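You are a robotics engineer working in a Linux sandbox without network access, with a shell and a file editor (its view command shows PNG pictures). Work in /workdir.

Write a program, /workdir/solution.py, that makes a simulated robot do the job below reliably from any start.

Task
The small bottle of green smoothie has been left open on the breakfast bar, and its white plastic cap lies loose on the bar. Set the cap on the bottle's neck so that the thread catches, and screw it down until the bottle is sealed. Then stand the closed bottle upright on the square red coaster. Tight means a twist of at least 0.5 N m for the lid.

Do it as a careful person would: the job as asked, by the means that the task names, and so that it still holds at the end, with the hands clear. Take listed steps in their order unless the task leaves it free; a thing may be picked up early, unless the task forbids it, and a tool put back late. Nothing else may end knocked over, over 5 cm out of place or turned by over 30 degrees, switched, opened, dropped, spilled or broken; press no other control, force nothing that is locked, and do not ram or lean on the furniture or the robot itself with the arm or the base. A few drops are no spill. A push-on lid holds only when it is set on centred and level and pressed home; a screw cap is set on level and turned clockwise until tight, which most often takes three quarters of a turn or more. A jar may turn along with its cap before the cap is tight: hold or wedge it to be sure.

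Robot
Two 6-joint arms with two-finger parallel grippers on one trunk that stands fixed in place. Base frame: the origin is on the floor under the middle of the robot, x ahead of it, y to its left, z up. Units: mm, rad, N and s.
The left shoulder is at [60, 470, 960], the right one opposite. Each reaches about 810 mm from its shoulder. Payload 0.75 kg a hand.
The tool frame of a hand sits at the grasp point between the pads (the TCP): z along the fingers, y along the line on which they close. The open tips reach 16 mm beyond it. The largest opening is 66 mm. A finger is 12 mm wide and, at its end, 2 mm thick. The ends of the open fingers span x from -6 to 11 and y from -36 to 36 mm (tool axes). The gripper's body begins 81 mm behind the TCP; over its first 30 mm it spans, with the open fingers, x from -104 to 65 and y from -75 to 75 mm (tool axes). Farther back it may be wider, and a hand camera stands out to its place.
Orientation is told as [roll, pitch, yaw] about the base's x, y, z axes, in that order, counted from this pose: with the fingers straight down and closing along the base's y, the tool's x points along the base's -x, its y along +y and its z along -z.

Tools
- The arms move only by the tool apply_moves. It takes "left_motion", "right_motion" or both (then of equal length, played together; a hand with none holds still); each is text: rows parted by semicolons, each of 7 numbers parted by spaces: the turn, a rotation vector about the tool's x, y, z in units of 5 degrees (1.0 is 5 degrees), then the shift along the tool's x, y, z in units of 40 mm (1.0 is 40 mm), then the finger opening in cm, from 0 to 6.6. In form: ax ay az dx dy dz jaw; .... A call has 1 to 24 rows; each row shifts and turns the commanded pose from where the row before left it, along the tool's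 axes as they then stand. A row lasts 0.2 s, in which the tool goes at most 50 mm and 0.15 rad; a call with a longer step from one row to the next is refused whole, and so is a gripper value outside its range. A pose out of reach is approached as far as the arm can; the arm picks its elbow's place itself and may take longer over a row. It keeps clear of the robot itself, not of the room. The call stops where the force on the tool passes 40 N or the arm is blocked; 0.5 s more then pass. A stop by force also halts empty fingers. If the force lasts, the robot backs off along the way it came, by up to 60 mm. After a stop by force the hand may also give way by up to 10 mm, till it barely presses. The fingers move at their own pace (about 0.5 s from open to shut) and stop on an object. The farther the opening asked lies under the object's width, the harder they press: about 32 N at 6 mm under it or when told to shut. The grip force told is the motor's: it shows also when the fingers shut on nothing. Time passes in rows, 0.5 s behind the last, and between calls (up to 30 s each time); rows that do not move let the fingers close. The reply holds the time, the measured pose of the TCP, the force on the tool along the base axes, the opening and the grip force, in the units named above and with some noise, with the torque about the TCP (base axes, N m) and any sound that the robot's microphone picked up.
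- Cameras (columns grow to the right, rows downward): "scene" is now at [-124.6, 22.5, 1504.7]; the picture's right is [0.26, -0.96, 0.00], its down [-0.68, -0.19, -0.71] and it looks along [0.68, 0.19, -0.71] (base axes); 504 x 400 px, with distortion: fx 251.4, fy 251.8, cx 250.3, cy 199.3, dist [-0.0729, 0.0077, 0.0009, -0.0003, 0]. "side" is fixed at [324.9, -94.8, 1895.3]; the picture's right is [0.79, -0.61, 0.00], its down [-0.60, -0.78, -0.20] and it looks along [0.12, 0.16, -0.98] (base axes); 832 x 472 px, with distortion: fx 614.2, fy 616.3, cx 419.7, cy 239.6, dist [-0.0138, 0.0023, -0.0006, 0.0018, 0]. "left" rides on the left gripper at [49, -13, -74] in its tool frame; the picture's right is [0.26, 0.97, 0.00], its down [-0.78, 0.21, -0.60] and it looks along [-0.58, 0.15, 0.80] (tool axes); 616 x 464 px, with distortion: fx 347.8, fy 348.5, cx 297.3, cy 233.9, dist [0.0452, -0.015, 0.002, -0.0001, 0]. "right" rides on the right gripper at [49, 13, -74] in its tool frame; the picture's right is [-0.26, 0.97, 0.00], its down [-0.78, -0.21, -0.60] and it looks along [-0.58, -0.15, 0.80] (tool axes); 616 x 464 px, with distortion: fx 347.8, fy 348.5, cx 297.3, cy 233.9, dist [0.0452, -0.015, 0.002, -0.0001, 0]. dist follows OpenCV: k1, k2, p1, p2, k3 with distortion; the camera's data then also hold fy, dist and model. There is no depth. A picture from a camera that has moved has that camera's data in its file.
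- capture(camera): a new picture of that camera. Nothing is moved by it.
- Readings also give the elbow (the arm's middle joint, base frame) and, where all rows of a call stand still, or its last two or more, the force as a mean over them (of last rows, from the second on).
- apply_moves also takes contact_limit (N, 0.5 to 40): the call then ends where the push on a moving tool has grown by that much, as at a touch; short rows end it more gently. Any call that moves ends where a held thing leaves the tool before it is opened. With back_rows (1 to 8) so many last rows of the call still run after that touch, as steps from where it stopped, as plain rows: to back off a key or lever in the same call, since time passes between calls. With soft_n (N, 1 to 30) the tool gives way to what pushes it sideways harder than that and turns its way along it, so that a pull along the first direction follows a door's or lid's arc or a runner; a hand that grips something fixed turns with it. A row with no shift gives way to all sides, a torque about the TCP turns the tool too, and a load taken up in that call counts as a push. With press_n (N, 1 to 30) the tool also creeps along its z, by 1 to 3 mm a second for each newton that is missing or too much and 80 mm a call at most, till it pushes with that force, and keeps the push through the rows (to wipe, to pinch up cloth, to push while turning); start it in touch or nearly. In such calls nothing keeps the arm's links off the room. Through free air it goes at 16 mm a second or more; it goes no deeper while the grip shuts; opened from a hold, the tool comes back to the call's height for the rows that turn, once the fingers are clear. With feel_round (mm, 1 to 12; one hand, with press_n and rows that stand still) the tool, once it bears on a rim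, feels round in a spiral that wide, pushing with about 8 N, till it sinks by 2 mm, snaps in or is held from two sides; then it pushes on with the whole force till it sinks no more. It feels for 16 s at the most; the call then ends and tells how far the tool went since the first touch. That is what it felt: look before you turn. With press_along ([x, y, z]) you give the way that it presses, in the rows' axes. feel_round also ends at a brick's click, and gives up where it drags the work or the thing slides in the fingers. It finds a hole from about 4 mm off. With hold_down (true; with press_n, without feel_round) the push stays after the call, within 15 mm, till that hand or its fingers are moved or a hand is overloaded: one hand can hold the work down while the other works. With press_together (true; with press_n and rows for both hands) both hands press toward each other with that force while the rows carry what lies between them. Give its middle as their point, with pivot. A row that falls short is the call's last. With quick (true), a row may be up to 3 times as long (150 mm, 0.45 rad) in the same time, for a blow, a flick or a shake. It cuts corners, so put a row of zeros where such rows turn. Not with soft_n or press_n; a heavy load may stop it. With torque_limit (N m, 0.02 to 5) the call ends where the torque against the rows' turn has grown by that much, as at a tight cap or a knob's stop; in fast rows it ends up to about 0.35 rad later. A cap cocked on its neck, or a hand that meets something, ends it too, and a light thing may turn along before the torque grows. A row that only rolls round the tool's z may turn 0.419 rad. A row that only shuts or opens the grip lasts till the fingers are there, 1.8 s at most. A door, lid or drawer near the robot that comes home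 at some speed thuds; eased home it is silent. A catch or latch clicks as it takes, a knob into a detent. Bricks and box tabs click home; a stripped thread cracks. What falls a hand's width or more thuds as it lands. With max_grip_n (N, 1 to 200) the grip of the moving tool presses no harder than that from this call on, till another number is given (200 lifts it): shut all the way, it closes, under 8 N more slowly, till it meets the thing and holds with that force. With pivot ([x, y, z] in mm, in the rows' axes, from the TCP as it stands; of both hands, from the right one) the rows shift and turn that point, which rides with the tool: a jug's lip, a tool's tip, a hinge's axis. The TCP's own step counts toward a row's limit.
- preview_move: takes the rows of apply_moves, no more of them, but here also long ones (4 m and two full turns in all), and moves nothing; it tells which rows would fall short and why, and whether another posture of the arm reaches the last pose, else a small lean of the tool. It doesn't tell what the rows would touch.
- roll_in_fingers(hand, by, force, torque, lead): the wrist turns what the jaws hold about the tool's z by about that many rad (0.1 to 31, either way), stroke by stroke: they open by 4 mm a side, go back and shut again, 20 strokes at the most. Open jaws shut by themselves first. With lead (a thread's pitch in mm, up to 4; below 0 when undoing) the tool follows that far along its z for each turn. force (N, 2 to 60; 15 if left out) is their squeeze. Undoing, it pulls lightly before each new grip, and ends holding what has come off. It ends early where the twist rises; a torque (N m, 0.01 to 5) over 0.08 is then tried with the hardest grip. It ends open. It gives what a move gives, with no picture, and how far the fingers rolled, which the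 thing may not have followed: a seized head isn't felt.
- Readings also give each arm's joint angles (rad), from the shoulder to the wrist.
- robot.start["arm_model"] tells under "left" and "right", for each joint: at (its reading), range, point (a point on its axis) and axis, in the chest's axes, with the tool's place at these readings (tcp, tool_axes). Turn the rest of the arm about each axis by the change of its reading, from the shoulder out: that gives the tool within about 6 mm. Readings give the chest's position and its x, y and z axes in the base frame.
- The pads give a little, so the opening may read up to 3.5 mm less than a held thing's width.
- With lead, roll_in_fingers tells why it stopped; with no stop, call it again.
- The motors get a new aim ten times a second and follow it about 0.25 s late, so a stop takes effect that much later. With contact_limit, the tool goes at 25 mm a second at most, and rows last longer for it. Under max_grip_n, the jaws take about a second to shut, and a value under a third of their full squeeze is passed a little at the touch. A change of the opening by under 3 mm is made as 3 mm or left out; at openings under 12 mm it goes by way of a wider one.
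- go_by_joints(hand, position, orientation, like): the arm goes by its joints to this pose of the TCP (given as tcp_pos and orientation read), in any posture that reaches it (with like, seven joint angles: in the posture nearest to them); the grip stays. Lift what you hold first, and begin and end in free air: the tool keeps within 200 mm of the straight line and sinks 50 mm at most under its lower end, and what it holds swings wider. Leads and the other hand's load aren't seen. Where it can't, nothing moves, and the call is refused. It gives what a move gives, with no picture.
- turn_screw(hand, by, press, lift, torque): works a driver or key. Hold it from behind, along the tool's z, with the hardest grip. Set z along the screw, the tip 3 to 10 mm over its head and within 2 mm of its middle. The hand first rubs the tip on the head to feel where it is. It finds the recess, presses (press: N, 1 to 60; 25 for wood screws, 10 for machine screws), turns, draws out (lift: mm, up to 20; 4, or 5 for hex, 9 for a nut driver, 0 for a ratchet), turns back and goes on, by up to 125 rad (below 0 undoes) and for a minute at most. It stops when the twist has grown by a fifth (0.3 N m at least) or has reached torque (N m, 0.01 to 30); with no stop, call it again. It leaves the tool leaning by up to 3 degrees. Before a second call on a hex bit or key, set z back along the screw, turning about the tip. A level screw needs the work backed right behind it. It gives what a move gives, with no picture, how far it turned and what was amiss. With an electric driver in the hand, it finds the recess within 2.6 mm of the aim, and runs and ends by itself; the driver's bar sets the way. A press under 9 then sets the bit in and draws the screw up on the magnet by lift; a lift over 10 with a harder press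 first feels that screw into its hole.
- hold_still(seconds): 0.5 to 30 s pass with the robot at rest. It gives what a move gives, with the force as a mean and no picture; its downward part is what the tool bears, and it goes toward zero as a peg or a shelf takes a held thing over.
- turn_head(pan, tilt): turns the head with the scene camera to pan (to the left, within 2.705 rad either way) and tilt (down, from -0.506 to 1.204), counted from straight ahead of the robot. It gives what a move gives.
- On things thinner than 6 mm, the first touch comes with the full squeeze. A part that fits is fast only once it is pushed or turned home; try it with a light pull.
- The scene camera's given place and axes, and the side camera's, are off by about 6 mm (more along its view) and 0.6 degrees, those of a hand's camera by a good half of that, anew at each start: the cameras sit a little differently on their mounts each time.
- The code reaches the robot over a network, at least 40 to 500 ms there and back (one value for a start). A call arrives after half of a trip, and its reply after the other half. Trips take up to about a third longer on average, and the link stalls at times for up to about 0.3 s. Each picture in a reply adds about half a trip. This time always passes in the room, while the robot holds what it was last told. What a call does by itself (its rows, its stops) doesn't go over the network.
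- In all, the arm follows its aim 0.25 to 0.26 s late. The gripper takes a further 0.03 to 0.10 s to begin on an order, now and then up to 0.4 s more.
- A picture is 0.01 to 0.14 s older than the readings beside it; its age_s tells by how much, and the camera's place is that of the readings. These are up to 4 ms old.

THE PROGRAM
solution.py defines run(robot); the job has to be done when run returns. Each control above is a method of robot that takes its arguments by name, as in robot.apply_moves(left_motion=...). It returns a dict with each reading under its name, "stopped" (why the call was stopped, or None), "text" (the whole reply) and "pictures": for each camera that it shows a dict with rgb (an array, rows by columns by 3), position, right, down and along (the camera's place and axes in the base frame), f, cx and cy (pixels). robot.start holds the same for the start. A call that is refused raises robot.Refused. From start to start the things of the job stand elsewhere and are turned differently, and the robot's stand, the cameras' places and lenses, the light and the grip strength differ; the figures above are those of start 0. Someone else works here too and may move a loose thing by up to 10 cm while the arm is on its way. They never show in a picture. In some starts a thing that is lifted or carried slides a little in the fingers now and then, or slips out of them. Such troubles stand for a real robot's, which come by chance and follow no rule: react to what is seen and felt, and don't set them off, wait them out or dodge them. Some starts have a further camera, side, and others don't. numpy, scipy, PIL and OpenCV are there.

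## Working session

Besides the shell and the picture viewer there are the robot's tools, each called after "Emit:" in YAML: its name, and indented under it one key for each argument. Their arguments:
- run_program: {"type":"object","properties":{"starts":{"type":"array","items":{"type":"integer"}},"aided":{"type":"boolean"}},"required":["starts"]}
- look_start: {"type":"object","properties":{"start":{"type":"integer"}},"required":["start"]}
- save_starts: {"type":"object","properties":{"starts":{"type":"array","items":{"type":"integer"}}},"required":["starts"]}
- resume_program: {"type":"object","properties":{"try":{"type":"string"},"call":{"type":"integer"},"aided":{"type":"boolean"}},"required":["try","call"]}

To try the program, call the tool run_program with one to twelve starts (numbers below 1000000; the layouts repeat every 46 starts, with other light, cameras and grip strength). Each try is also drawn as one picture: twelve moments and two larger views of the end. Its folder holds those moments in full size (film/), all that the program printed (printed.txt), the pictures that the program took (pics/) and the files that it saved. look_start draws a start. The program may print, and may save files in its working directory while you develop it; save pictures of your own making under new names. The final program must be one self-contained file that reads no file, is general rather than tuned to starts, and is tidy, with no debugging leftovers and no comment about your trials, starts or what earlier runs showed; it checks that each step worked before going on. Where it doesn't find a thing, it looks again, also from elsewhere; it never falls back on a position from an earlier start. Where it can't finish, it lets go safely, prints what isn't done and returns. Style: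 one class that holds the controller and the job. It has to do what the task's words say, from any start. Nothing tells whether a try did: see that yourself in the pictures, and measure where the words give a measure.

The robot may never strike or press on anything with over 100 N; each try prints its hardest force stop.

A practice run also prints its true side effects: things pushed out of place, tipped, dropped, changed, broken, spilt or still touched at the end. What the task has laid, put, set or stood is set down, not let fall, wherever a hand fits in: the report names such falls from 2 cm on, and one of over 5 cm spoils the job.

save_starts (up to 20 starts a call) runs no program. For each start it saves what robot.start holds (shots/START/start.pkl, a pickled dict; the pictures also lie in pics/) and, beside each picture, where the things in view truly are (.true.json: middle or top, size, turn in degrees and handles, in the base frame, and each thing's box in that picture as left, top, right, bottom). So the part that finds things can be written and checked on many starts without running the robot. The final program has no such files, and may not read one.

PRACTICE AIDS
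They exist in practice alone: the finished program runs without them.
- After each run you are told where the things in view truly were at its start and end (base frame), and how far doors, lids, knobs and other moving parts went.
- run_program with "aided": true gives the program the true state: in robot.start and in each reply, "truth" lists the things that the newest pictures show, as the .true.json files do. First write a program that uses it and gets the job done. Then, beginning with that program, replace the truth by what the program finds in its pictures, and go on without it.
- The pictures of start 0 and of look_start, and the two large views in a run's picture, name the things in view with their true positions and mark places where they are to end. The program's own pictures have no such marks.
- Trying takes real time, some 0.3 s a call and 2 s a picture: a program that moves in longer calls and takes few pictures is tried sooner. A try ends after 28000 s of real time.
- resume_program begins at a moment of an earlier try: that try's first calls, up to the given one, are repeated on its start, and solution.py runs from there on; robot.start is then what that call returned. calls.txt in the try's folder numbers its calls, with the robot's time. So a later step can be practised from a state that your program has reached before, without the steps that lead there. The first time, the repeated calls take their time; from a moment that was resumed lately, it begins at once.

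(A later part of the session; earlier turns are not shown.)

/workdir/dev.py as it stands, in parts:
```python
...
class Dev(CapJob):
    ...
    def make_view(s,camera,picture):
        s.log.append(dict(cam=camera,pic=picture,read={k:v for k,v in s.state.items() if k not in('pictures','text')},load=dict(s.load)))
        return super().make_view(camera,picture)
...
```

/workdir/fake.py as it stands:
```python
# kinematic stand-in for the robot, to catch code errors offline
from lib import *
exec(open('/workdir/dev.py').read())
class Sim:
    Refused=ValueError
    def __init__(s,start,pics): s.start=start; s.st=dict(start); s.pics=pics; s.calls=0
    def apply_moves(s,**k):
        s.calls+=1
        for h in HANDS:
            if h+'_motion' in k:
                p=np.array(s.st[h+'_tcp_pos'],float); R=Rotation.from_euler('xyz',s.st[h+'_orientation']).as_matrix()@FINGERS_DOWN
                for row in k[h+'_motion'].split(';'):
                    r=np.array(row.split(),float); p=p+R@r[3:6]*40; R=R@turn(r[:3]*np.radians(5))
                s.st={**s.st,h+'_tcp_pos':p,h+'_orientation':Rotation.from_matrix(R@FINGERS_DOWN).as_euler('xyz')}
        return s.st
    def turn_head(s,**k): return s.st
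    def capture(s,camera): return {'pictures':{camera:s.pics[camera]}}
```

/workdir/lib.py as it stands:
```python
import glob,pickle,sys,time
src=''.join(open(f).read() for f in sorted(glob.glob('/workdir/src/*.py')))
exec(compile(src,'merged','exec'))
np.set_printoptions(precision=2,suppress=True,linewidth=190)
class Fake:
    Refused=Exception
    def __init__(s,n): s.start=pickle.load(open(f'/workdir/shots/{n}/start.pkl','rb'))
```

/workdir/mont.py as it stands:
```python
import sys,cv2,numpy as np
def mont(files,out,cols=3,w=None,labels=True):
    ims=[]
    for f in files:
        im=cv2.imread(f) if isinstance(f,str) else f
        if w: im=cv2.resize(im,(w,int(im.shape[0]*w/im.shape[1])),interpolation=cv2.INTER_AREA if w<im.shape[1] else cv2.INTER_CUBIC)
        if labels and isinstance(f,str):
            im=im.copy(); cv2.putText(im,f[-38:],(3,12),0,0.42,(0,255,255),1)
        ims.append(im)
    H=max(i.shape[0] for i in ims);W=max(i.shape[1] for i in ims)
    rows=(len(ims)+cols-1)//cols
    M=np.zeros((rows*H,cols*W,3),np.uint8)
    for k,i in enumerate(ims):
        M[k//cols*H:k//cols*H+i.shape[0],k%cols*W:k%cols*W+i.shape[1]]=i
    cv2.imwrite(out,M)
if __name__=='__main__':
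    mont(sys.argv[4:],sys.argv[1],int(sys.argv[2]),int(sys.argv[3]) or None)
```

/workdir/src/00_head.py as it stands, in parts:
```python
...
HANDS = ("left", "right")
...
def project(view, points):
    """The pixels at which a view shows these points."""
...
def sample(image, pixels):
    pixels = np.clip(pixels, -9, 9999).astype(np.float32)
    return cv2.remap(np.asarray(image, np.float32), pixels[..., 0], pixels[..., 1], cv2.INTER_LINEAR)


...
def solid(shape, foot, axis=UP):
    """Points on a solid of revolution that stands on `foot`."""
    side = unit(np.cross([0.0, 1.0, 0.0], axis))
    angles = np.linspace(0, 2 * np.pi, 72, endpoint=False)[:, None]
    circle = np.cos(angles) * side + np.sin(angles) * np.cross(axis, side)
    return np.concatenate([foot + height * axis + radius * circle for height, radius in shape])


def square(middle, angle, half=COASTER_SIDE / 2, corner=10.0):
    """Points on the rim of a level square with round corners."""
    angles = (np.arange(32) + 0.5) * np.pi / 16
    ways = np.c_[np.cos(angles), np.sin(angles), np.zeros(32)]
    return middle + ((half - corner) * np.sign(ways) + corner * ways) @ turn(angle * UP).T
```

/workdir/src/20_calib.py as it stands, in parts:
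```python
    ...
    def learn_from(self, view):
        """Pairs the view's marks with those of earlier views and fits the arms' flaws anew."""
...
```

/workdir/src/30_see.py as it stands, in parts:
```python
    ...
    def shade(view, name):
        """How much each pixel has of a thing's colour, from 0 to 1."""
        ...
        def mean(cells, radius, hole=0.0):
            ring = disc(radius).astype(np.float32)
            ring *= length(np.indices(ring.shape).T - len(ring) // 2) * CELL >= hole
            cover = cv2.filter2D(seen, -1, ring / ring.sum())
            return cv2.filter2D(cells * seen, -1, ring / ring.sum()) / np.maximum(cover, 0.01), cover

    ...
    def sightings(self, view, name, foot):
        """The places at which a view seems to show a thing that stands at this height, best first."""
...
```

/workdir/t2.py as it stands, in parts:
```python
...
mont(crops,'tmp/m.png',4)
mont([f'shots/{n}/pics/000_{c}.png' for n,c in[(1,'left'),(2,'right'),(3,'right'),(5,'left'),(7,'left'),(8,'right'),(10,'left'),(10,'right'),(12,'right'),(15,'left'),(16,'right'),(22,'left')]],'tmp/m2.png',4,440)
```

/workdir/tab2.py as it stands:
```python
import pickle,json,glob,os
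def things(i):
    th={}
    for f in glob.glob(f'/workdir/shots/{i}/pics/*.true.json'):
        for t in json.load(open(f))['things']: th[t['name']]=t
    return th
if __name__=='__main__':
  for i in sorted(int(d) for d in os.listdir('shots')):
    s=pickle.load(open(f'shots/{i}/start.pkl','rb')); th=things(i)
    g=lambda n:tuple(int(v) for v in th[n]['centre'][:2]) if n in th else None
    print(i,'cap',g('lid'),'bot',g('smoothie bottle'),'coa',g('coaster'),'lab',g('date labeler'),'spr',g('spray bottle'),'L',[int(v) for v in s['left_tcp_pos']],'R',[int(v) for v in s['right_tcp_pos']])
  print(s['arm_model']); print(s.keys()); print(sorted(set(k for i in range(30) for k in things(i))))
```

Emit:
run_program:
  starts: [0,3,6,7,11,12,21,23]
  aided: true

```text
start 0: the program ran to its end; ended at 57 s after 23 calls; force stops 0; side effects: none; picture: runs/013_start0/film.png
truly, at the start (base frame, mm): smoothie bottle middle [438.0, -52.0, 989.0], turned -144.0 degrees; coaster middle [653.0, 87.0, 918.0], turned -14.0 degrees; spray bottle trigger middle [452.0, -382.0, 1140.0], turned to -0.0 degrees (shut 0.0, open 20.0); lid middle [480.0, 110.0, 922.0], turned 180.0 degrees; print button middle [505.0, -177.0, 951.0], slid to -0.0 (shut 0.0, open 2.0); spray bottle middle [420.0, -400.0, 1050.0], turned -150.0 degrees; date labeler middle [540.0, -203.0, 940.0], turned 180.0 degrees; disposer button middle [560.0, -340.0, 928.0], slid to -0.0 (shut 0.0, open 5.0)
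truly, at the end (base frame, mm): smoothie bottle middle [438.0, -52.0, 989.0], turned -144.0 degrees; coaster middle [653.0, 87.0, 918.0], turned -14.0 degrees; spray bottle trigger middle [452.0, -382.0, 1140.0], turned to -0.0 degrees (shut 0.0, open 20.0); spray bottle middle [420.0, -400.0, 1050.0], turned -150.0 degrees; dish brush middle [480.0, -650.0, 935.0], turned -100.0 degrees
truly, parts that move: spray bottle trigger turns from 0 (shut) to 20 (open) degrees: -0 at the start, -0 to -0 on the way, -0 at the end; print button slides from 0 (shut) to 2 (open) mm: -0 at the start, -0 to -0 on the way, -0 at the end; disposer button slides from 0 (shut) to 5 (open) mm: -0 at the start, -0 to -0 on the way, -0 at the end; filter faucet lever turns from 0 (shut) to 50 (open) degrees: -0 at the start, -0 to -0 on the way, -0 at the end
spots {'coaster': array([638.8,  94.7]), 'bottle': array([424.8, -42.6]), 'cap': array([468.7, 118.2])} capped False shift [0. 0. 0.] bar 915.0
 16.1 travel lack 0 err [-7.1 -5.8  3. ] left [ 353.7  161.5 1114. ] F [-13.9, 13.8, -13.8] M [-0.21, -0.3, 0.05] open 66.0 0.0 
 18.8 travel lack 0 err [-2.4 -2.4  1.7] left [ 432.3  180.9 1113.2] F [-15.3, 11.5, -9.9] M [0.27, 0.21, 0.07] open 66.0 0.1 
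 22.6 travel lack 0 err [-2.1 -1.7  2. ] left [ 369.4  106.3 1112.7] F [13.8, -15.3, 9.5] M [0.17, 0.2, -0.06] open 66.0 0.0 
 24.9 travel lack 0 err [-2.   0.7  1.8] left [ 293.2  110.5 1140.7] F [8.3, -15.5, 8.0] M [-0.29, -0.01, -0.17] open 66.0 0.1 
 29.9 travel lack 0 err [ 0.1  5.1 -0.3] left [ 220.1  545.1 1159.6] F [-6.2, -5.1, -12.9] M [0.1, -0.37, 0.02] open 66.0 0.0 
 34.2 travel lack 0 err [-4.9  5.5  4.3] right [ 404.6 -229.9 1155.4] F [-13.1, -7.2, -9.6] M [-0.3, 0.25, -0.03] open 66.0 0.2 
 38.1 travel lack 0 err [-4.8 -0.7  3.7] right [ 222.2  -64.3 1116.2] F [-4.0, -14.5, -10.4] M [0.45, -0.02, 0.12] open 66.0 0.1 
 42.3 travel lack 0 err [ 3.7 -1.6 -1.1] right [ 441.8 -246.6 1144.8] F [-15.7, -8.2, -11.9] M [0.15, -0.43, -0.1] open 66.0 0.0 
 46.5 travel lack 0 err [-4.7  1.6  0.5] right [ 240.8  -15.8 1119.3] F [0.0, -18.0, -9.1] M [0.36, 0.06, 0.3] open 66.0 0.0 
 52.3 travel lack 0 err [-0.6 -2.5 -0.7] right [ 219.4 -542.5 1159.2] F [-5.1, 5.1, -10.4] M [-0.17, -0.44, -0.02] open 66.0 0.0 
spots {'coaster': array([647.2,  83.6]), 'bottle': array([422.8, -52.6]), 'cap': array([477.5, 106.8])} capped False shift [ 10.9 -10.8   0. ] bar 917.1
left [-1.4 -0.1  0.3  2.9 -1.9  3.6] [-0.7 -0.8 -0.2 -0.5 -1.7 -8. ] [-0.1  0.1  0.1]
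right [-0.2 -0.2 -0.1 -0.6  0.8  3.1] [ 0.7  0.8  0.  -0.6  0.9  4.3] [-0.  -0.   0.1]

start 3: the program ran to its end; ended at 53 s after 23 calls; force stops 0; side effects: none; picture: runs/013_start3/film.png
truly, at the start (base frame, mm): smoothie bottle middle [555.0, -140.0, 989.0], turned 25.0 degrees; coaster middle [666.0, -84.0, 918.0], turned 147.0 degrees; print button middle [455.0, -327.0, 951.0], slid to -0.0 (shut 0.0, open 2.0); lid middle [430.0, -40.0, 922.0], turned 180.0 degrees; spray bottle trigger middle [402.0, -532.0, 1140.0], turned to -0.0 degrees (shut 0.0, open 20.0); date labeler middle [490.0, -353.0, 940.0], turned 180.0 degrees; spray bottle middle [370.0, -550.0, 1050.0], turned -150.0 degrees; disposer button middle [510.0, -490.0, 928.0], slid to -0.0 (shut 0.0, open 5.0)
truly, at the end (base frame, mm): smoothie bottle middle [555.0, -140.0, 989.0], turned 25.0 degrees; coaster middle [666.0, -84.0, 918.0], turned 147.0 degrees; spray bottle trigger middle [402.0, -532.0, 1140.0], turned to -0.0 degrees (shut 0.0, open 20.0); spray bottle middle [370.0, -550.0, 1050.0], turned -150.0 degrees; disposer button middle [510.0, -490.0, 928.0], slid to -0.0 (shut 0.0, open 5.0); print button middle [455.0, -327.0, 951.0], slid to -0.0 (shut 0.0, open 2.0); date labeler middle [490.0, -353.0, 940.0], turned 180.0 degrees; dish brush middle [430.0, -800.0, 935.0], turned -100.0 degrees
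truly, parts that move: print button slides from 0 (shut) to 2 (open) mm: -0 at the start, -0 to -0 on the way, -0 at the end; spray bottle trigger turns from 0 (shut) to 20 (open) degrees: -0 at the start, -0 to -0 on the way, -0 at the end; disposer button slides from 0 (shut) to 5 (open) mm: -0 at the start, -0 to -0 on the way, -0 at the end; filter faucet lever turns from 0 (shut) to 50 (open) degrees: -0 at the start, -0 to -0 on the way, -0 at the end
spots {'coaster': array([679.2, -74.2]), 'bottle': array([ 534.2, -130.8]), 'cap': array([438.7, -33.8])} capped False shift [0. 0. 0.] bar 915.0
 14.0 travel lack 0 err [ 0.9 -0.9 -4.7] left [ 380.4  106.9 1112.8] F [-11.9, 14.3, -10.7] M [0.14, 0.14, 0.05] open 66.0 0.1 
 16.8 travel lack 0 err [ 0.1 -1.5  0.8] left [ 429.8  167.7 1117.5] F [-15.0, 10.8, -11.7] M [-0.13, -0.27, 0.05] open 66.0 0.2 
 20.6 travel lack 0 err [-1.8  0.8 -3.8] left [ 284.3   67.1 1105.7] F [-3.3, 5.2, -2.8] M [-0.3, -0.19, -0.03] open 66.0 0.1 
 23.1 travel lack 0 err [-0.6 -0.2 -0.1] left [ 350.8   38.2 1115.1] F [-5.3, 10.8, -4.1] M [0.3, 0.24, 0.07] open 66.0 0.0 
 28.9 travel lack 0 err [-0.6 -0.8  1.4] left [ 219.6  539.  1161.4] F [-5.6, -5.5, -11.2] M [0.08, -0.3, 0.02] open 66.0 0.1 
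 32.6 travel lack 0 err [-0.8  1.9  2.9] right [ 351.2 -214.2 1138.6] F [-11.4, -11.9, -13.6] M [0.26, -0.11, -0.02] open 66.0 0.0 
 35.9 travel lack 0 err [-2.6  0.7 -0.5] right [ 390.7 -130.  1122.7] F [-13.4, -13.6, -11.5] M [-0.11, -0.04, -0.05] open 66.0 0.1 
 39.5 travel lack 0 err [ 0.6 -0.4  1.7] right [ 378.7 -231.8 1128.2] F [13.4, 12.3, 8.4] M [0.3, -0.22, 0.03] open 66.0 0.1 
 43.5 travel lack 0 err [-1.8 -1.1 -1.1] right [ 257.6 -120.3 1111.5] F [1.0, -2.1, 1.1] M [0.25, 0.09, 0.27] open 66.0 0.0 
 48.8 travel lack 0 err [ 1.4 -3.4 -1.1] right [ 221.6 -543.6 1158.9] F [-4.8, 4.9, -12.4] M [-0.04, -0.33, -0.01] open 66.0 0.1 
spots {'coaster': array([671.9, -82.9]), 'bottle': array([ 528.2, -139.7]), 'cap': array([431.7, -42.6])} capped False shift [-6.5 -8.9  0. ] bar 915.6
left [ 0.3 -0.2 -0.  -1.2 -1.   1.6] [-0.1  1.7 -0.6 -0.8  0.4  0.3] [-0.   0.   0.1]
right [-0.4 -0.2  0.3  1.8 -1.3 -0.7] [ 0.1 -1.7  0.5 -0.8  2.8 -1.6] [-0.1  0.2  0.1]

start 6: the program ran to its end; ended at 48 s after 23 calls; force stops 0; side effects: none; picture: runs/013_start6/film.png
truly, at the start (base frame, mm): smoothie bottle middle [520.0, -80.0, 989.0], turned 54.0 degrees; coaster middle [691.0, -72.0, 918.0], turned 174.0 degrees; print button middle [555.0, -227.0, 951.0], slid to -0.0 (shut 0.0, open 2.0); spray bottle trigger middle [502.0, -432.0, 1140.0], turned to -0.0 degrees (shut 0.0, open 20.0); lid middle [530.0, 60.0, 922.0], turned 180.0 degrees; spray bottle middle [470.0, -450.0, 1050.0], turned -150.0 degrees; date labeler middle [590.0, -253.0, 940.0], turned 180.0 degrees
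truly, at the end (base frame, mm): smoothie bottle middle [520.0, -80.0, 989.0], turned 54.0 degrees; coaster middle [691.0, -72.0, 918.0], turned 174.0 degrees; spray bottle trigger middle [502.0, -432.0, 1140.0], turned to -0.0 degrees (shut 0.0, open 20.0); spray bottle middle [470.0, -450.0, 1050.0], turned -150.0 degrees; dish brush middle [530.0, -700.0, 935.0], turned -100.0 degrees
truly, parts that move: print button slides from 0 (shut) to 2 (open) mm: -0 at the start, -0 to -0 on the way, -0 at the end; spray bottle trigger turns from 0 (shut) to 20 (open) degrees: -0 at the start, -0 to -0 on the way, -0 at the end; disposer button slides from 0 (shut) to 5 (open) mm: -0 at the start, -0 to -0 on the way, -0 at the end
spots {'bottle': array([504.1, -79.1]), 'cap': array([534.,  61.])} capped False shift [0. 0. 0.] bar 915.0
 13.1 travel lack 0 err [-2.5 -3.2 -3.4] left [ 345.2  162.1 1121.1] F [-10.1, 11.6, -9.2] M [-0.14, -0.16, 0.02] open 65.9 0.1 
 15.9 travel lack 0 err [-1.4 -1.7 -2.6] left [ 424.7  177.5 1110.5] F [17.5, -15.0, 11.5] M [0.31, 0.29, 0.01] open 65.9 0.1 
 19.4 travel lack 0 err [-0.7  1.2  0.9] left [ 301.9   81.5 1115.7] F [-9.6, 17.8, -13.8] M [-0.31, -0.15, -0.07] open 65.9 0.0 
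 21.5 travel lack 0 err [-2.1 -2.2 -1.3] left [ 344.6   62.2 1114.3] F [1.1, -1.6, 7.3] M [0.27, 0.28, 0.13] open 65.9 0.0 
 26.4 travel lack 0 err [-1.5 -1.9  1. ] left [ 218.5  538.2 1160.9] F [-6.6, -3.8, -13.5] M [0.11, -0.36, 0.03] open 65.9 0.1 
 30.3 travel lack 0 err [-5.5  4.9  1.6] right [ 344.2 -164.7 1109.2] F [-11.5, -11.7, -11.4] M [0.32, -0.29, -0.05] open 65.9 0.0 
 33.1 travel lack 0 err [-0.9  1.2 -0.2] right [ 341.5 -104.8 1114.4] F [-4.5, -6.8, -3.3] M [-0.33, 0.32, 0.07] open 65.9 0.1 
 36.2 travel lack 0 err [-1.5  0.5  1.8] right [ 402.2  -99.5 1113.8] F [-10.9, -13.3, -9.2] M [-0.22, 0.34, -0.07] open 65.9 0.0 
 39.5 travel lack 0 err [-1.8  0.3  1. ] right [ 303.6  -58.1 1108. ] F [6.4, 15.4, 4.4] M [0.42, -0.06, 0.21] open 65.9 0.1 
 44.6 travel lack 0 err [ 1.3 -3.3 -2.3] right [ 221.3 -543.2 1157.6] F [-4.8, 4.5, -10.7] M [-0.09, -0.44, 0.01] open 65.9 0.0 
spots {'bottle': array([496.1, -83.7]), 'cap': array([527.4,  55.4])} capped False shift [-6.1 -5.4  0. ] bar 915.4
left [-0.5  0.1 -0.2 -0.3 -0.8 -1.4] [-0.2 -0.3 -0.  -0.5 -1.9  1.2] [-0.1  0.1  0. ]
right [-0.1  0.1  0.2 -0.9  1.2  0.7] [ 0.2  0.3 -0.   0.9 -0.7 -2.6] [-0. -0. -0.]

start 7: the program ran to its end; ended at 49 s after 23 calls; force stops 0; side effects: none; picture: runs/013_start7/film.png
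truly, at the start (base frame, mm): smoothie bottle middle [384.0, 19.0, 989.0], turned -114.0 degrees; coaster middle [602.0, -3.0, 918.0], turned 111.0 degrees; spray bottle trigger middle [402.0, -332.0, 1140.0], turned to -0.0 degrees (shut 0.0, open 20.0); spray bottle middle [370.0, -350.0, 1050.0], turned -150.0 degrees; lid middle [430.0, 160.0, 922.0], turned -180.0 degrees; dish brush middle [430.0, -600.0, 935.0], turned -100.0 degrees; disposer button middle [510.0, -290.0, 928.0], slid to -0.0 (shut 0.0, open 5.0); print button middle [455.0, -127.0, 951.0], slid to -0.0 (shut 0.0, open 2.0); date labeler middle [490.0, -153.0, 940.0], turned -180.0 degrees; filter faucet lever middle [645.0, -290.0, 955.0], turned to -0.0 degrees (shut 0.0, open 50.0)
truly, at the end (base frame, mm): smoothie bottle middle [384.0, 19.0, 989.0], turned -114.0 degrees; coaster middle [602.0, -3.0, 918.0], turned 111.0 degrees; spray bottle trigger middle [402.0, -332.0, 1140.0], turned to -0.0 degrees (shut 0.0, open 20.0); spray bottle middle [370.0, -350.0, 1050.0], turned -150.0 degrees; dish brush middle [430.0, -600.0, 935.0], turned -100.0 degrees; disposer button middle [510.0, -290.0, 928.0], slid to -0.0 (shut 0.0, open 5.0)
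truly, parts that move: spray bottle trigger turns from 0 (shut) to 20 (open) degrees: -0 at the start, -0 to -0 on the way, -0 at the end; disposer button slides from 0 (shut) to 5 (open) mm: -0 at the start, -0 to -0 on the way, -0 at the end; print button slides from 0 (shut) to 2 (open) mm: -0 at the start, -0 to -0 on the way, -0 at the end; filter faucet lever turns from 0 (shut) to 50 (open) degrees: -0 at the start, -0 to -0 on the way, -0 at the end; kitchen scale tare button slides from 0 (shut) to 2 (open) mm: -0 at the start, -0 to -0 on the way, -0 at the end
spots {'coaster': array([590. ,  -5.2]), 'bottle': array([372.6,  18. ]), 'cap': array([419.5, 156.5])} capped False shift [0. 0. 0.] bar 915.0
 13.3 travel lack 0 err [-7.8 -6.6  2.8] left [ 321.2  166.7 1113.8] F [-10.6, 13.3, -11.8] M [-0.37, -0.17, 0.0] open 65.9 0.1 
 16.1 travel lack 0 err [-1.3 -0.3  1.2] left [ 415.5  151.6 1109.7] F [-14.6, 11.7, -9.1] M [0.33, 0.22, 0.01] open 65.9 0.0 
 19.8 travel lack 0 err [-1.5  1.2 -1.3] left [ 346.3  109.4 1105.5] F [12.7, -13.9, 7.0] M [-0.15, 0.0, -0.05] open 65.9 0.0 
 22.3 travel lack 0 err [-2.4  0.8  5.3] left [ 263.4  167.2 1118.5] F [6.4, -11.8, 7.9] M [0.33, 0.25, 0.09] open 65.9 0.1 
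 26.7 travel lack 0 err [ 1.9  3.5 -3.2] left [ 221.9  543.6 1156.7] F [-6.3, -4.6, -11.8] M [0.09, -0.42, 0.0] open 65.9 0.0 
 31.1 travel lack 0 err [ 0.4  2.4 -3.1] right [ 318.7 -124.4 1108.5] F [-8.9, -11.9, -9.9] M [0.19, -0.28, -0.04] open 65.9 0.1 
 33.8 travel lack 0 err [-1.9  0.7 -3.2] right [ 351.7  -87.4 1125.5] F [10.7, 14.7, 7.6] M [-0.34, 0.18, 0.06] open 65.9 0.1 
 36.9 travel lack 0 err [-1.1  2.  -0.1] right [ 352.1 -131.  1135.2] F [-8.8, -10.9, -9.3] M [0.14, -0.23, -0.01] open 65.9 0.1 
 40.0 travel lack 0 err [ 0.2 -2.4  2.3] right [ 296.  -132.6 1111.9] F [7.6, 10.2, 6.4] M [-0.3, 0.24, -0.04] open 65.9 0.0 
 44.6 travel lack 0 err [ 0.8  2.4 -0.2] right [ 220.8 -537.5 1159.7] F [-5.0, 3.2, -9.6] M [-0.06, -0.34, 0.02] open 65.9 0.1 
spots {'coaster': array([595.5,  -0. ]), 'bottle': array([378.6,  23.5]), 'cap': array([425.6, 161.3])} capped False shift [7.8 5.3 0. ] bar 916.9
left [-0.2  0.  -0.2  0.4  0.4 -1.9] [-0.3  1.3  0.2 -3.4  1.1 -4. ] [-0.1  0.2  0.2]
right [-0.5 -0.1  0.   1.9  0.5 -1.1] [ 0.3 -1.3 -0.3  1.3 -0.2  0.1] [0.1 0.3 0.2]

start 11: the program ran to its end; ended at 51 s after 23 calls; force stops 0; side effects: none; picture: runs/013_start11/film.png
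truly, at the start (base frame, mm): smoothie bottle middle [397.0, 20.0, 989.0], turned -93.0 degrees; coaster middle [549.0, 58.0, 918.0], turned -84.0 degrees; spray bottle trigger middle [402.0, -282.0, 1140.0], turned to -0.0 degrees (shut 0.0, open 20.0); spray bottle middle [370.0, -300.0, 1050.0], turned -150.0 degrees; lid middle [430.0, 210.0, 922.0], turned -180.0 degrees; dish brush middle [430.0, -550.0, 935.0], turned -100.0 degrees; print button middle [455.0, -77.0, 951.0], slid to -0.0 (shut 0.0, open 2.0); disposer button middle [510.0, -240.0, 928.0], slid to -0.0 (shut 0.0, open 5.0); date labeler middle [490.0, -103.0, 940.0], turned -180.0 degrees
truly, at the end (base frame, mm): smoothie bottle middle [397.0, 20.0, 989.0], turned -93.0 degrees; coaster middle [549.0, 58.0, 918.0], turned -84.0 degrees; dish brush middle [430.0, -550.0, 935.0], turned -100.0 degrees; spray bottle trigger middle [402.0, -282.0, 1140.0], turned to -0.0 degrees (shut 0.0, open 20.0); spray bottle middle [370.0, -300.0, 1050.0], turned -150.0 degrees
truly, parts that move: spray bottle trigger turns from 0 (shut) to 20 (open) degrees: -0 at the start, -0 to -0 on the way, -0 at the end; print button slides from 0 (shut) to 2 (open) mm: -0 at the start, -0 to -0 on the way, -0 at the end; disposer button slides from 0 (shut) to 5 (open) mm: -0 at the start, -0 to -0 on the way, -0 at the end; filter faucet lever turns from 0 (shut) to 50 (open) degrees: -0 at the start, -0 to -0 on the way, -0 at the end
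spots {'coaster': array([546.,  62.]), 'bottle': array([369.8,  21.2]), 'cap': array([426.8, 210.1])} capped False shift [0. 0. 0.] bar 915.0
 12.6 travel lack 0 err [-5.3 -6.3  3.5] left [ 310.5  194.4 1114.5] F [-8.8, 9.6, -8.3] M [0.24, 0.34, 0.02] open 66.0 0.0 
 15.5 travel lack 0 err [-0.5 -1.9 -0.3] left [ 402.9  177.6 1127. ] F [-6.2, 3.7, -3.6] M [0.35, 0.24, 0.04] open 66.0 0.1 
 19.3 travel lack 0 err [-1.2 -0.2  0.4] left [ 340.7  124.6 1129.7] F [-10.3, 15.2, -12.5] M [-0.36, -0.14, -0.11] open 66.0 0.1 
 21.9 travel lack 0 err [-3.  -0.7 -1.3] left [ 209.7  117.2 1119.4] F [3.3, -15.7, 4.9] M [-0.32, 0.11, -0.25] open 66.0 0.0 
 26.5 travel lack 0 err [-1.5  4.4 -0.8] left [ 218.5  544.2 1159.2] F [-6.3, -4.7, -11.4] M [0.08, -0.43, 0.02] open 66.0 0.1 
 31.3 travel lack 0 err [-1.5  0.1 -3.2] right [ 360.8 -153.8 1112.8] F [-13.4, -13.1, -12.4] M [0.22, -0.31, -0.03] open 66.0 0.0 
 33.9 travel lack 0 err [-0.6  1.9  0.5] right [ 373.  -104.6 1133.5] F [-11.9, -10.3, -9.1] M [-0.15, -0.03, 0.01] open 66.0 0.0 
 37.0 travel lack 0 err [-0.3  0.3 -2.6] right [ 376.9 -140.6 1125.6] F [15.1, 13.7, 9.0] M [-0.14, 0.28, 0.01] open 66.0 0.2 
 39.4 travel lack 0 err [-0.  -0.   0.7] right [ 352.3 -158.3 1136.6] F [12.9, 13.1, 9.5] M [-0.27, 0.18, 0.06] open 66.0 0.0 
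 45.2 travel lack 0 err [-1.8  3.  -0.8] right [ 218.2 -537.2 1159.2] F [0.1, 2.4, 4.6] M [-0.06, -0.34, -0.02] open 66.0 0.1 
spots {'coaster': array([550.1,  59. ]), 'bottle': array([374.2,  18.4]), 'cap': array([430.8, 206.9])} capped False shift [ 4.9 -2.8  0. ] bar 915.9
left [ 0.4 -0.  -0.  -1.3 -0.4  3.7] [0.2 0.4 1.1 2.2 3.  6.5] [-0.1 -0.   0. ]
right [-0.  -0.1 -0.1 -0.1 -0.6 -1. ] [-0.2 -0.4 -1.2 -3.2  0.2  2.7] [-0.2  0.   0.1]

start 12: the program ran to its end; ended at 53 s after 23 calls; force stops 0; side effects: none; picture: runs/013_start12/film.png
truly, at the start (base frame, mm): smoothie bottle middle [543.0, 77.0, 989.0], turned 67.0 degrees; coaster middle [667.0, -37.0, 918.0], turned 97.0 degrees; spray bottle trigger middle [452.0, -332.0, 1140.0], turned to -0.0 degrees (shut 0.0, open 20.0); lid middle [480.0, 160.0, 922.0], turned 180.0 degrees; print button middle [505.0, -127.0, 951.0], slid to -0.0 (shut 0.0, open 2.0); spray bottle middle [420.0, -350.0, 1050.0], turned -150.0 degrees; date labeler middle [540.0, -153.0, 940.0], turned 180.0 degrees; disposer button middle [560.0, -290.0, 928.0], slid to -0.0 (shut 0.0, open 5.0)
truly, at the end (base frame, mm): smoothie bottle middle [543.0, 77.0, 989.0], turned 67.0 degrees; coaster middle [667.0, -37.0, 918.0], turned 97.0 degrees; spray bottle middle [420.0, -350.0, 1050.0], turned -150.0 degrees; spray bottle trigger middle [452.0, -332.0, 1140.0], turned to -0.0 degrees (shut 0.0, open 20.0); dish brush middle [480.0, -600.0, 935.0], turned -100.0 degrees
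truly, parts that move: spray bottle trigger turns from 0 (shut) to 20 (open) degrees: -0 at the start, -0 to -0 on the way, -0 at the end; print button slides from 0 (shut) to 2 (open) mm: -0 at the start, -0 to -0 on the way, -0 at the end; disposer button slides from 0 (shut) to 5 (open) mm: -0 at the start, -0 to -0 on the way, -0 at the end; filter faucet lever turns from 0 (shut) to 50 (open) degrees: -0 at the start, -0 to -0 on the way, -0 at the end
spots {'coaster': array([652.5, -34.5]), 'bottle': array([503.6,  74.1]), 'cap': array([472.9, 159.7])} capped False shift [0. 0. 0.] bar 915.0
 14.8 travel lack 0 err [-3.8 -3.9  1.9] left [ 327.1  258.8 1110. ] F [-10.3, 10.0, -10.7] M [-0.08, 0.03, 0.03] open 65.9 0.0 
 17.6 travel lack 0 err [-2.1 -0.1 -1.1] left [ 473.1  303.5 1109.7] F [-10.7, 2.2, -4.6] M [0.16, 0.16, 0.03] open 65.9 0.1 
 21.3 travel lack 0 err [-3.8 -1.7  3.8] left [ 266.8  127.1 1149.7] F [-7.6, 14.8, -15.4] M [-0.37, -0.13, -0.06] open 65.9 0.0 
 23.6 travel lack 0 err [ 1.2 -0.1  1.9] left [ 283.4   81.1 1127.7] F [1.7, -2.4, 7.9] M [0.28, 0.23, 0.16] open 65.9 0.0 
 28.5 travel lack 0 err [-2.4  2.8  0.7] left [ 217.5  543.  1160.9] F [-6.6, -5.0, -14.1] M [0.23, -0.34, 0.05] open 65.9 0.0 
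 32.9 travel lack 0 err [-7.7  8.4  4.7] right [ 378.8 -115.3 1116.3] F [-10.2, -11.3, -7.7] M [-0.25, 0.09, -0.07] open 65.9 0.1 
 35.9 travel lack 0 err [-5.3  1.7  0.9] right [ 354.6  -73.1 1144.5] F [11.4, 14.2, 9.1] M [-0.25, 0.34, 0.02] open 65.9 0.1 
 39.6 travel lack 0 err [0.3 1.7 0.2] right [ 417.1 -134.5 1127.9] F [-10.0, -9.5, -8.5] M [0.34, -0.17, 0.01] open 65.9 0.0 
 43.3 travel lack 0 err [-3.4 -1.8  1.2] right [ 259.6  -44.7 1112.8] F [-2.0, -14.9, -8.3] M [0.3, 0.09, 0.23] open 65.9 0.0 
 48.7 travel lack 0 err [ 4.8 -6.8 -3. ] right [ 224.7 -546.6 1157.2] F [-5.7, 4.7, -10.7] M [-0.08, -0.38, -0.01] open 65.9 0.1 
spots {'coaster': array([662.2, -38.3]), 'bottle': array([512.6,  71.2]), 'cap': array([482.6, 156. ])} capped False shift [12.2 -3.   0. ] bar 917.4
left [-0.2 -0.2 -0.2 -0.1 -1.8  1.8] [-0.3 -0.2 -0.   0.   0.6  9.8] [ 0.2 -0.   0. ]
right [-0.6  0.  -0.4  0.5  0.8 -0.6] [ 0.3  0.2 -0.2  0.9 -0.1 -4.1] [0.4 0.1 0.1]

start 21: the program ran to its end; ended at 56 s after 23 calls; force stops 0; side effects: none; picture: runs/013_start21/film.png
truly, at the start (base frame, mm): smoothie bottle middle [446.0, 106.0, 989.0], turned -113.0 degrees; coaster middle [599.0, 235.0, 918.0], turned 172.0 degrees; spray bottle trigger middle [402.0, -282.0, 1140.0], turned to -0.0 degrees (shut 0.0, open 20.0); spray bottle middle [370.0, -300.0, 1050.0], turned -150.0 degrees; dish brush middle [430.0, -550.0, 935.0], turned -100.0 degrees; lid middle [430.0, 210.0, 922.0], turned -180.0 degrees; disposer button middle [510.0, -240.0, 928.0], slid to -0.0 (shut 0.0, open 5.0); print button middle [455.0, -77.0, 951.0], slid to -0.0 (shut 0.0, open 2.0)
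truly, at the end (base frame, mm): smoothie bottle middle [446.0, 106.0, 989.0], turned -113.0 degrees; coaster middle [599.0, 235.0, 918.0], turned 172.0 degrees; dish brush middle [430.0, -550.0, 935.0], turned -100.0 degrees; spray bottle trigger middle [402.0, -282.0, 1140.0], turned to -0.0 degrees (shut 0.0, open 20.0); spray bottle middle [370.0, -300.0, 1050.0], turned -150.0 degrees
truly, parts that move: spray bottle trigger turns from 0 (shut) to 20 (open) degrees: -0 at the start, -0 to -0 on the way, -0 at the end; disposer button slides from 0 (shut) to 5 (open) mm: -0 at the start, -0 to -0 on the way, -0 at the end; print button slides from 0 (shut) to 2 (open) mm: -0 at the start, -0 to -0 on the way, -0 at the end; kitchen scale tare button slides from 0 (shut) to 2 (open) mm: -0 at the start, -0 to -0 on the way, -0 at the end; filter faucet lever turns from 0 (shut) to 50 (open) degrees: -0 at the start, -0 to -0 on the way, -0 at the end
spots {'coaster': array([601.3, 227.8]), 'bottle': array([441.6, 100.9]), 'cap': array([431. , 205.1])} capped False shift [0. 0. 0.] bar 915.0
 13.7 travel lack 0 err [-4.7 -3.6  3.3] left [ 409.3  181.5 1124. ] F [-13.4, 11.6, -11.4] M [-0.29, -0.17, -0.02] open 66.0 0.1 
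 16.9 travel lack 0 err [-0.8 -2.9  0.1] left [ 430.   203.5 1121. ] F [0.8, -2.4, -3.7] M [-0.15, -0.26, 0.04] open 66.0 0.1 
 20.7 travel lack 0 err [ 0.2 -1.5 -0.8] left [ 402.   184.  1119.1] F [8.3, -5.6, 2.1] M [-0.1, -0.21, 0.02] open 66.0 0.1 
 23.9 travel lack 0 err [-2.1 -0.   6.3] left [ 270.8  227.2 1119.3] F [6.1, -9.6, 6.5] M [0.18, 0.23, 0.08] open 66.0 0.1 
 28.3 travel lack 0 err [-0.5  3.5 -2.9] left [ 219.6  543.7 1157.1] F [-4.5, -3.7, -9.8] M [0.07, -0.31, 0.01] open 66.0 0.0 
 32.8 travel lack 0 err [-2.4  0.8 -2.6] right [ 301.9 -167.3 1142.6] F [-10.0, -11.1, -12.5] M [0.2, -0.33, -0.06] open 66.0 0.1 
 35.9 travel lack 0 err [-0.9 -0.8 -0.4] right [ 235.4 -139.9 1130.6] F [9.1, 12.6, 9.5] M [-0.29, 0.26, 0.07] open 66.0 0.1 
 40.0 travel lack 0 err [ 2.1 -0.8 -2.9] right [ 423.6  -97.3 1109.9] F [-13.8, -13.4, -7.6] M [-0.37, 0.25, -0.05] open 66.0 0.0 
 44.5 travel lack 0 err [-1.8 -0.9 -4. ] right [ 177.3    1.  1125.3] F [1.8, -19.7, -12.4] M [0.31, 0.08, 0.24] open 66.0 0.2 
 50.9 travel lack 0 err [-0.8  1.3  2.2] right [ 219.3 -538.5 1162.2] F [-4.9, 4.6, -12.1] M [-0.06, -0.36, 0.03] open 66.0 0.1 
spots {'coaster': array([591.9, 236.9]), 'bottle': array([418.9, 105.8]), 'cap': array([421.6, 214. ])} capped False shift [-7.9  9.3  0. ] bar 916.5
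left [ 0.4 -0.1  0.1  1.   2.1  3.1] [-0.2  1.5  0.5 -0.7  2.5  2.5] [ 0.1 -0.   0.1]
right [-0.9  0.2 -0.5  3.8  1.1  0.4] [ 0.2 -1.5 -0.7  0.8 -0.2 -8.5] [-0.5 -0.  -0. ]

start 23: the program ran to its end; ended at 56 s after 23 calls; force stops 0; side effects: none; picture: runs/013_start23/film.png
truly, at the start (base frame, mm): smoothie bottle middle [422.0, -10.0, 989.0], turned 106.0 degrees; coaster middle [582.0, -5.0, 918.0], turned -129.0 degrees; lid middle [430.0, 60.0, 922.0], turned 180.0 degrees; print button middle [455.0, -227.0, 951.0], slid to -0.0 (shut 0.0, open 2.0); date labeler middle [490.0, -253.0, 940.0], turned 180.0 degrees; spray bottle trigger middle [402.0, -432.0, 1140.0], turned to -0.0 degrees (shut 0.0, open 20.0); spray bottle middle [370.0, -450.0, 1050.0], turned -150.0 degrees; disposer button middle [510.0, -390.0, 928.0], slid to -0.0 (shut 0.0, open 5.0)
truly, at the end (base frame, mm): smoothie bottle middle [422.0, -10.0, 989.0], turned 106.0 degrees; coaster middle [582.0, -5.0, 918.0], turned -129.0 degrees; spray bottle trigger middle [402.0, -432.0, 1140.0], turned to -0.0 degrees (shut 0.0, open 20.0); spray bottle middle [370.0, -450.0, 1050.0], turned -150.0 degrees; dish brush middle [430.0, -700.0, 935.0], turned -100.0 degrees; disposer button middle [510.0, -390.0, 928.0], slid to -0.0 (shut 0.0, open 5.0); date labeler middle [490.0, -253.0, 940.0], turned 180.0 degrees; print button middle [455.0, -227.0, 951.0], slid to -0.0 (shut 0.0, open 2.0)
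truly, parts that move: print button slides from 0 (shut) to 2 (open) mm: -0 at the start, -0 to -0 on the way, -0 at the end; spray bottle trigger turns from 0 (shut) to 20 (open) degrees: -0 at the start, -0 to -0 on the way, -0 at the end; disposer button slides from 0 (shut) to 5 (open) mm: -0 at the start, -0 to -0 on the way, -0 at the end; filter faucet lever turns from 0 (shut) to 50 (open) degrees: -0 at the start, -0 to -0 on the way, -0 at the end
spots {'bottle': array([417.4,  -9.2]), 'cap': array([445. ,  59.2])} capped False shift [0. 0. 0.] bar 915.0
 16.3 travel lack 0 err [-6.  -3.3  2.6] left [ 311.9  151.2 1113.6] F [-8.0, 12.1, -9.1] M [-0.22, -0.11, 0.05] open 66.0 0.0 
 19.5 travel lack 0 err [-2.  -3.7  1.6] left [ 402.5  124.9 1110.1] F [-12.9, 12.8, -9.2] M [0.25, 0.12, 0.08] open 66.0 0.1 
 23.5 travel lack 0 err [-1.5  0.6 -2.4] left [ 331.8   89.2 1106.3] F [6.5, -7.9, -0.4] M [-0.31, -0.2, -0.04] open 66.0 0.2 
 26.2 travel lack 0 err [-1.5 -1.7 -0.7] left [ 255.5   83.5 1115.9] F [5.7, -17.5, 7.2] M [0.28, 0.21, 0.05] open 66.0 0.0 
 31.4 travel lack 0 err [-1.   2.6 -1.5] left [ 219.1  542.7 1158.6] F [-6.1, -5.1, -11.4] M [0.07, -0.39, 0.04] open 66.0 0.1 
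 34.9 travel lack 0 err [-5.9  1.9  6. ] right [ 246.8 -242.  1147.4] F [-5.9, -8.9, -8.3] M [-0.33, 0.23, -0.05] open 66.0 0.0 
 38.5 travel lack 0 err [-3.5 -2.   0.1] right [ 175.   -61.1 1123.8] F [-2.0, -15.1, -7.3] M [-0.37, 0.19, 0.0] open 66.0 0.2 
 43.3 travel lack 0 err [ 2.5  0.2 -1.9] right [ 394.5 -225.9 1134.8] F [-12.4, -7.5, -10.9] M [0.11, -0.35, -0.11] open 66.0 0.0 
 47.4 travel lack 0 err [-1.8  0.2  1.1] right [ 186.4  -92.6 1171.7] F [0.7, -12.5, -9.8] M [0.29, 0.06, 0.23] open 66.0 0.0 
 52.6 travel lack 0 err [ 0.7 -4.4 -1.3] right [ 220.8 -544.3 1158.8] F [-3.8, 4.3, -10.1] M [-0.03, -0.39, -0.05] open 66.0 0.0 
spots {'bottle': array([409.8, -10.4]), 'cap': array([425.2,  58.5])} capped False shift [-16.2  -0.4   0. ] bar 918.5
left [ 0.2 -0.1 -0.1 -0.9  0.5 -2.2] [ 0.5 -2.3  0.2 -5.3 -1.4  1. ] [-0.  -0.1 -0. ]
right [ 1.  -0.  -0.1 -3.2  0.3  0.1] [-0.5  2.3 -0.5  0.3  0.2  3.5] [0.1 0.1 0.1]
```

```bash
cd /workdir; python3 mont.py tmp/m.png 4 480 runs/013_start{0,3,6,7,11,12,21,23}/d02_map.png; cat > rl.py <<'E'
from fake import *
from mont import mont
from tab2 import things
def replay(run,learn=True,upto=None):
    st,L=pickle.load(open(f'/workdir/runs/{run}/log.pkl','rb'))
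    j=Dev(Sim(st,None)); V=[]
    if not learn: j.flaws,j.bar,_,_=pickle.load(open(f'/workdir/runs/{run}/cal.pkl','rb'))
    for l in L[:upto]:
        j.state=l['read']; j.load=l['load']; v=j.make_view(l['cam'],l['pic']); v.state=l['read']; v.truth=l.get('truth'); V.append(v)
        if learn and l['cam'] in HANDS: j.learn_from(v)
    return j,V
def crop(v,pts,size=200,pad=1.6,shade=None,dbg=None):
    px=project(v,pts); c=(px.max(0)+px.min(0))/2; s=pad*np.ptp(px,axis=0).max(); k=size/s
    M=np.array([[k,0,size/2-k*c[0]],[0,k,size/2-k*c[1]]])
    src=v.rgb[...,::-1] if shade is None else np.dstack([shade*255]*3)
    im=cv2.warpAffine(src.astype(np.uint8),M,(size,size),flags=cv2.INTER_CUBIC)
    if dbg is not None:
        cv2.polylines(im,[cv2.convexHull(np.round((dbg[1]@M[:,:2].T+M[:,2])*16).astype(np.int32))],True,(255,0,255),1,shift=4)
        for p in dbg[0]: cv2.circle(im,tuple(np.round(p@M[:,:2].T+M[:,2]).astype(int)),1,(0,0,255),-1)
    return im
E
cat > t8.py <<'E'
from rl import *
ims=[[],[],[],[]]
for n in (0,3,6,7,11,12,21,23):
    j,V=replay(f'013_start{n}',False,1); v=V[0]; th=things(n)
    b=solid([(0,28),(148,28)],np.r_[th['smoothie bottle']['centre'][:2],915]); c=square(np.r_[th['coaster']['centre'][:2],921],0)
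    ims[0].append(crop(v,b,230,1.2)); ims[1].append(crop(v,b,230,1.2,j.shade(v,'bottle'),j.sightings(v,'bottle',915.)[0].dbg)); ims[2].append(crop(v,c,230)); ims[3].append(crop(v,c,230,shade=j.shade(v,'coaster')))
    print(n,sample(v.rgb,project(v,c.mean(0)[None,None])),sample(v.rgb,project(v,np.r_[th['smoothie bottle']['centre'][:2],1015][None,None])))
mont(sum(ims,[]),'tmp/m2.png',8)
E
python3 t8.py
```

```text
0 [[[245.  96. 102.]]] [[[187.  200.5 109.7]]]
3 [[[219.4  72.1  75.1]]] [[[114.1 131.   54.1]]]
6 [[[209.1  81.1  80. ]]] [[[ 98.9 117.8  41.8]]]
7 [[[218.5  87.   95.2]]] [[[110.8 129.1  72. ]]]
11 [[[222.1  79.8  86. ]]] [[[170.  187.3  97. ]]]
12 [[[239.1  87.7  91.7]]] [[[186.3 195.3 103.6]]]
21 [[[225.  80.  87.]]] [[[143.4 161.   72.6]]]
23 [[[177.3 171.   99.9]]] [[[126.5 145.6  57.7]]]
```

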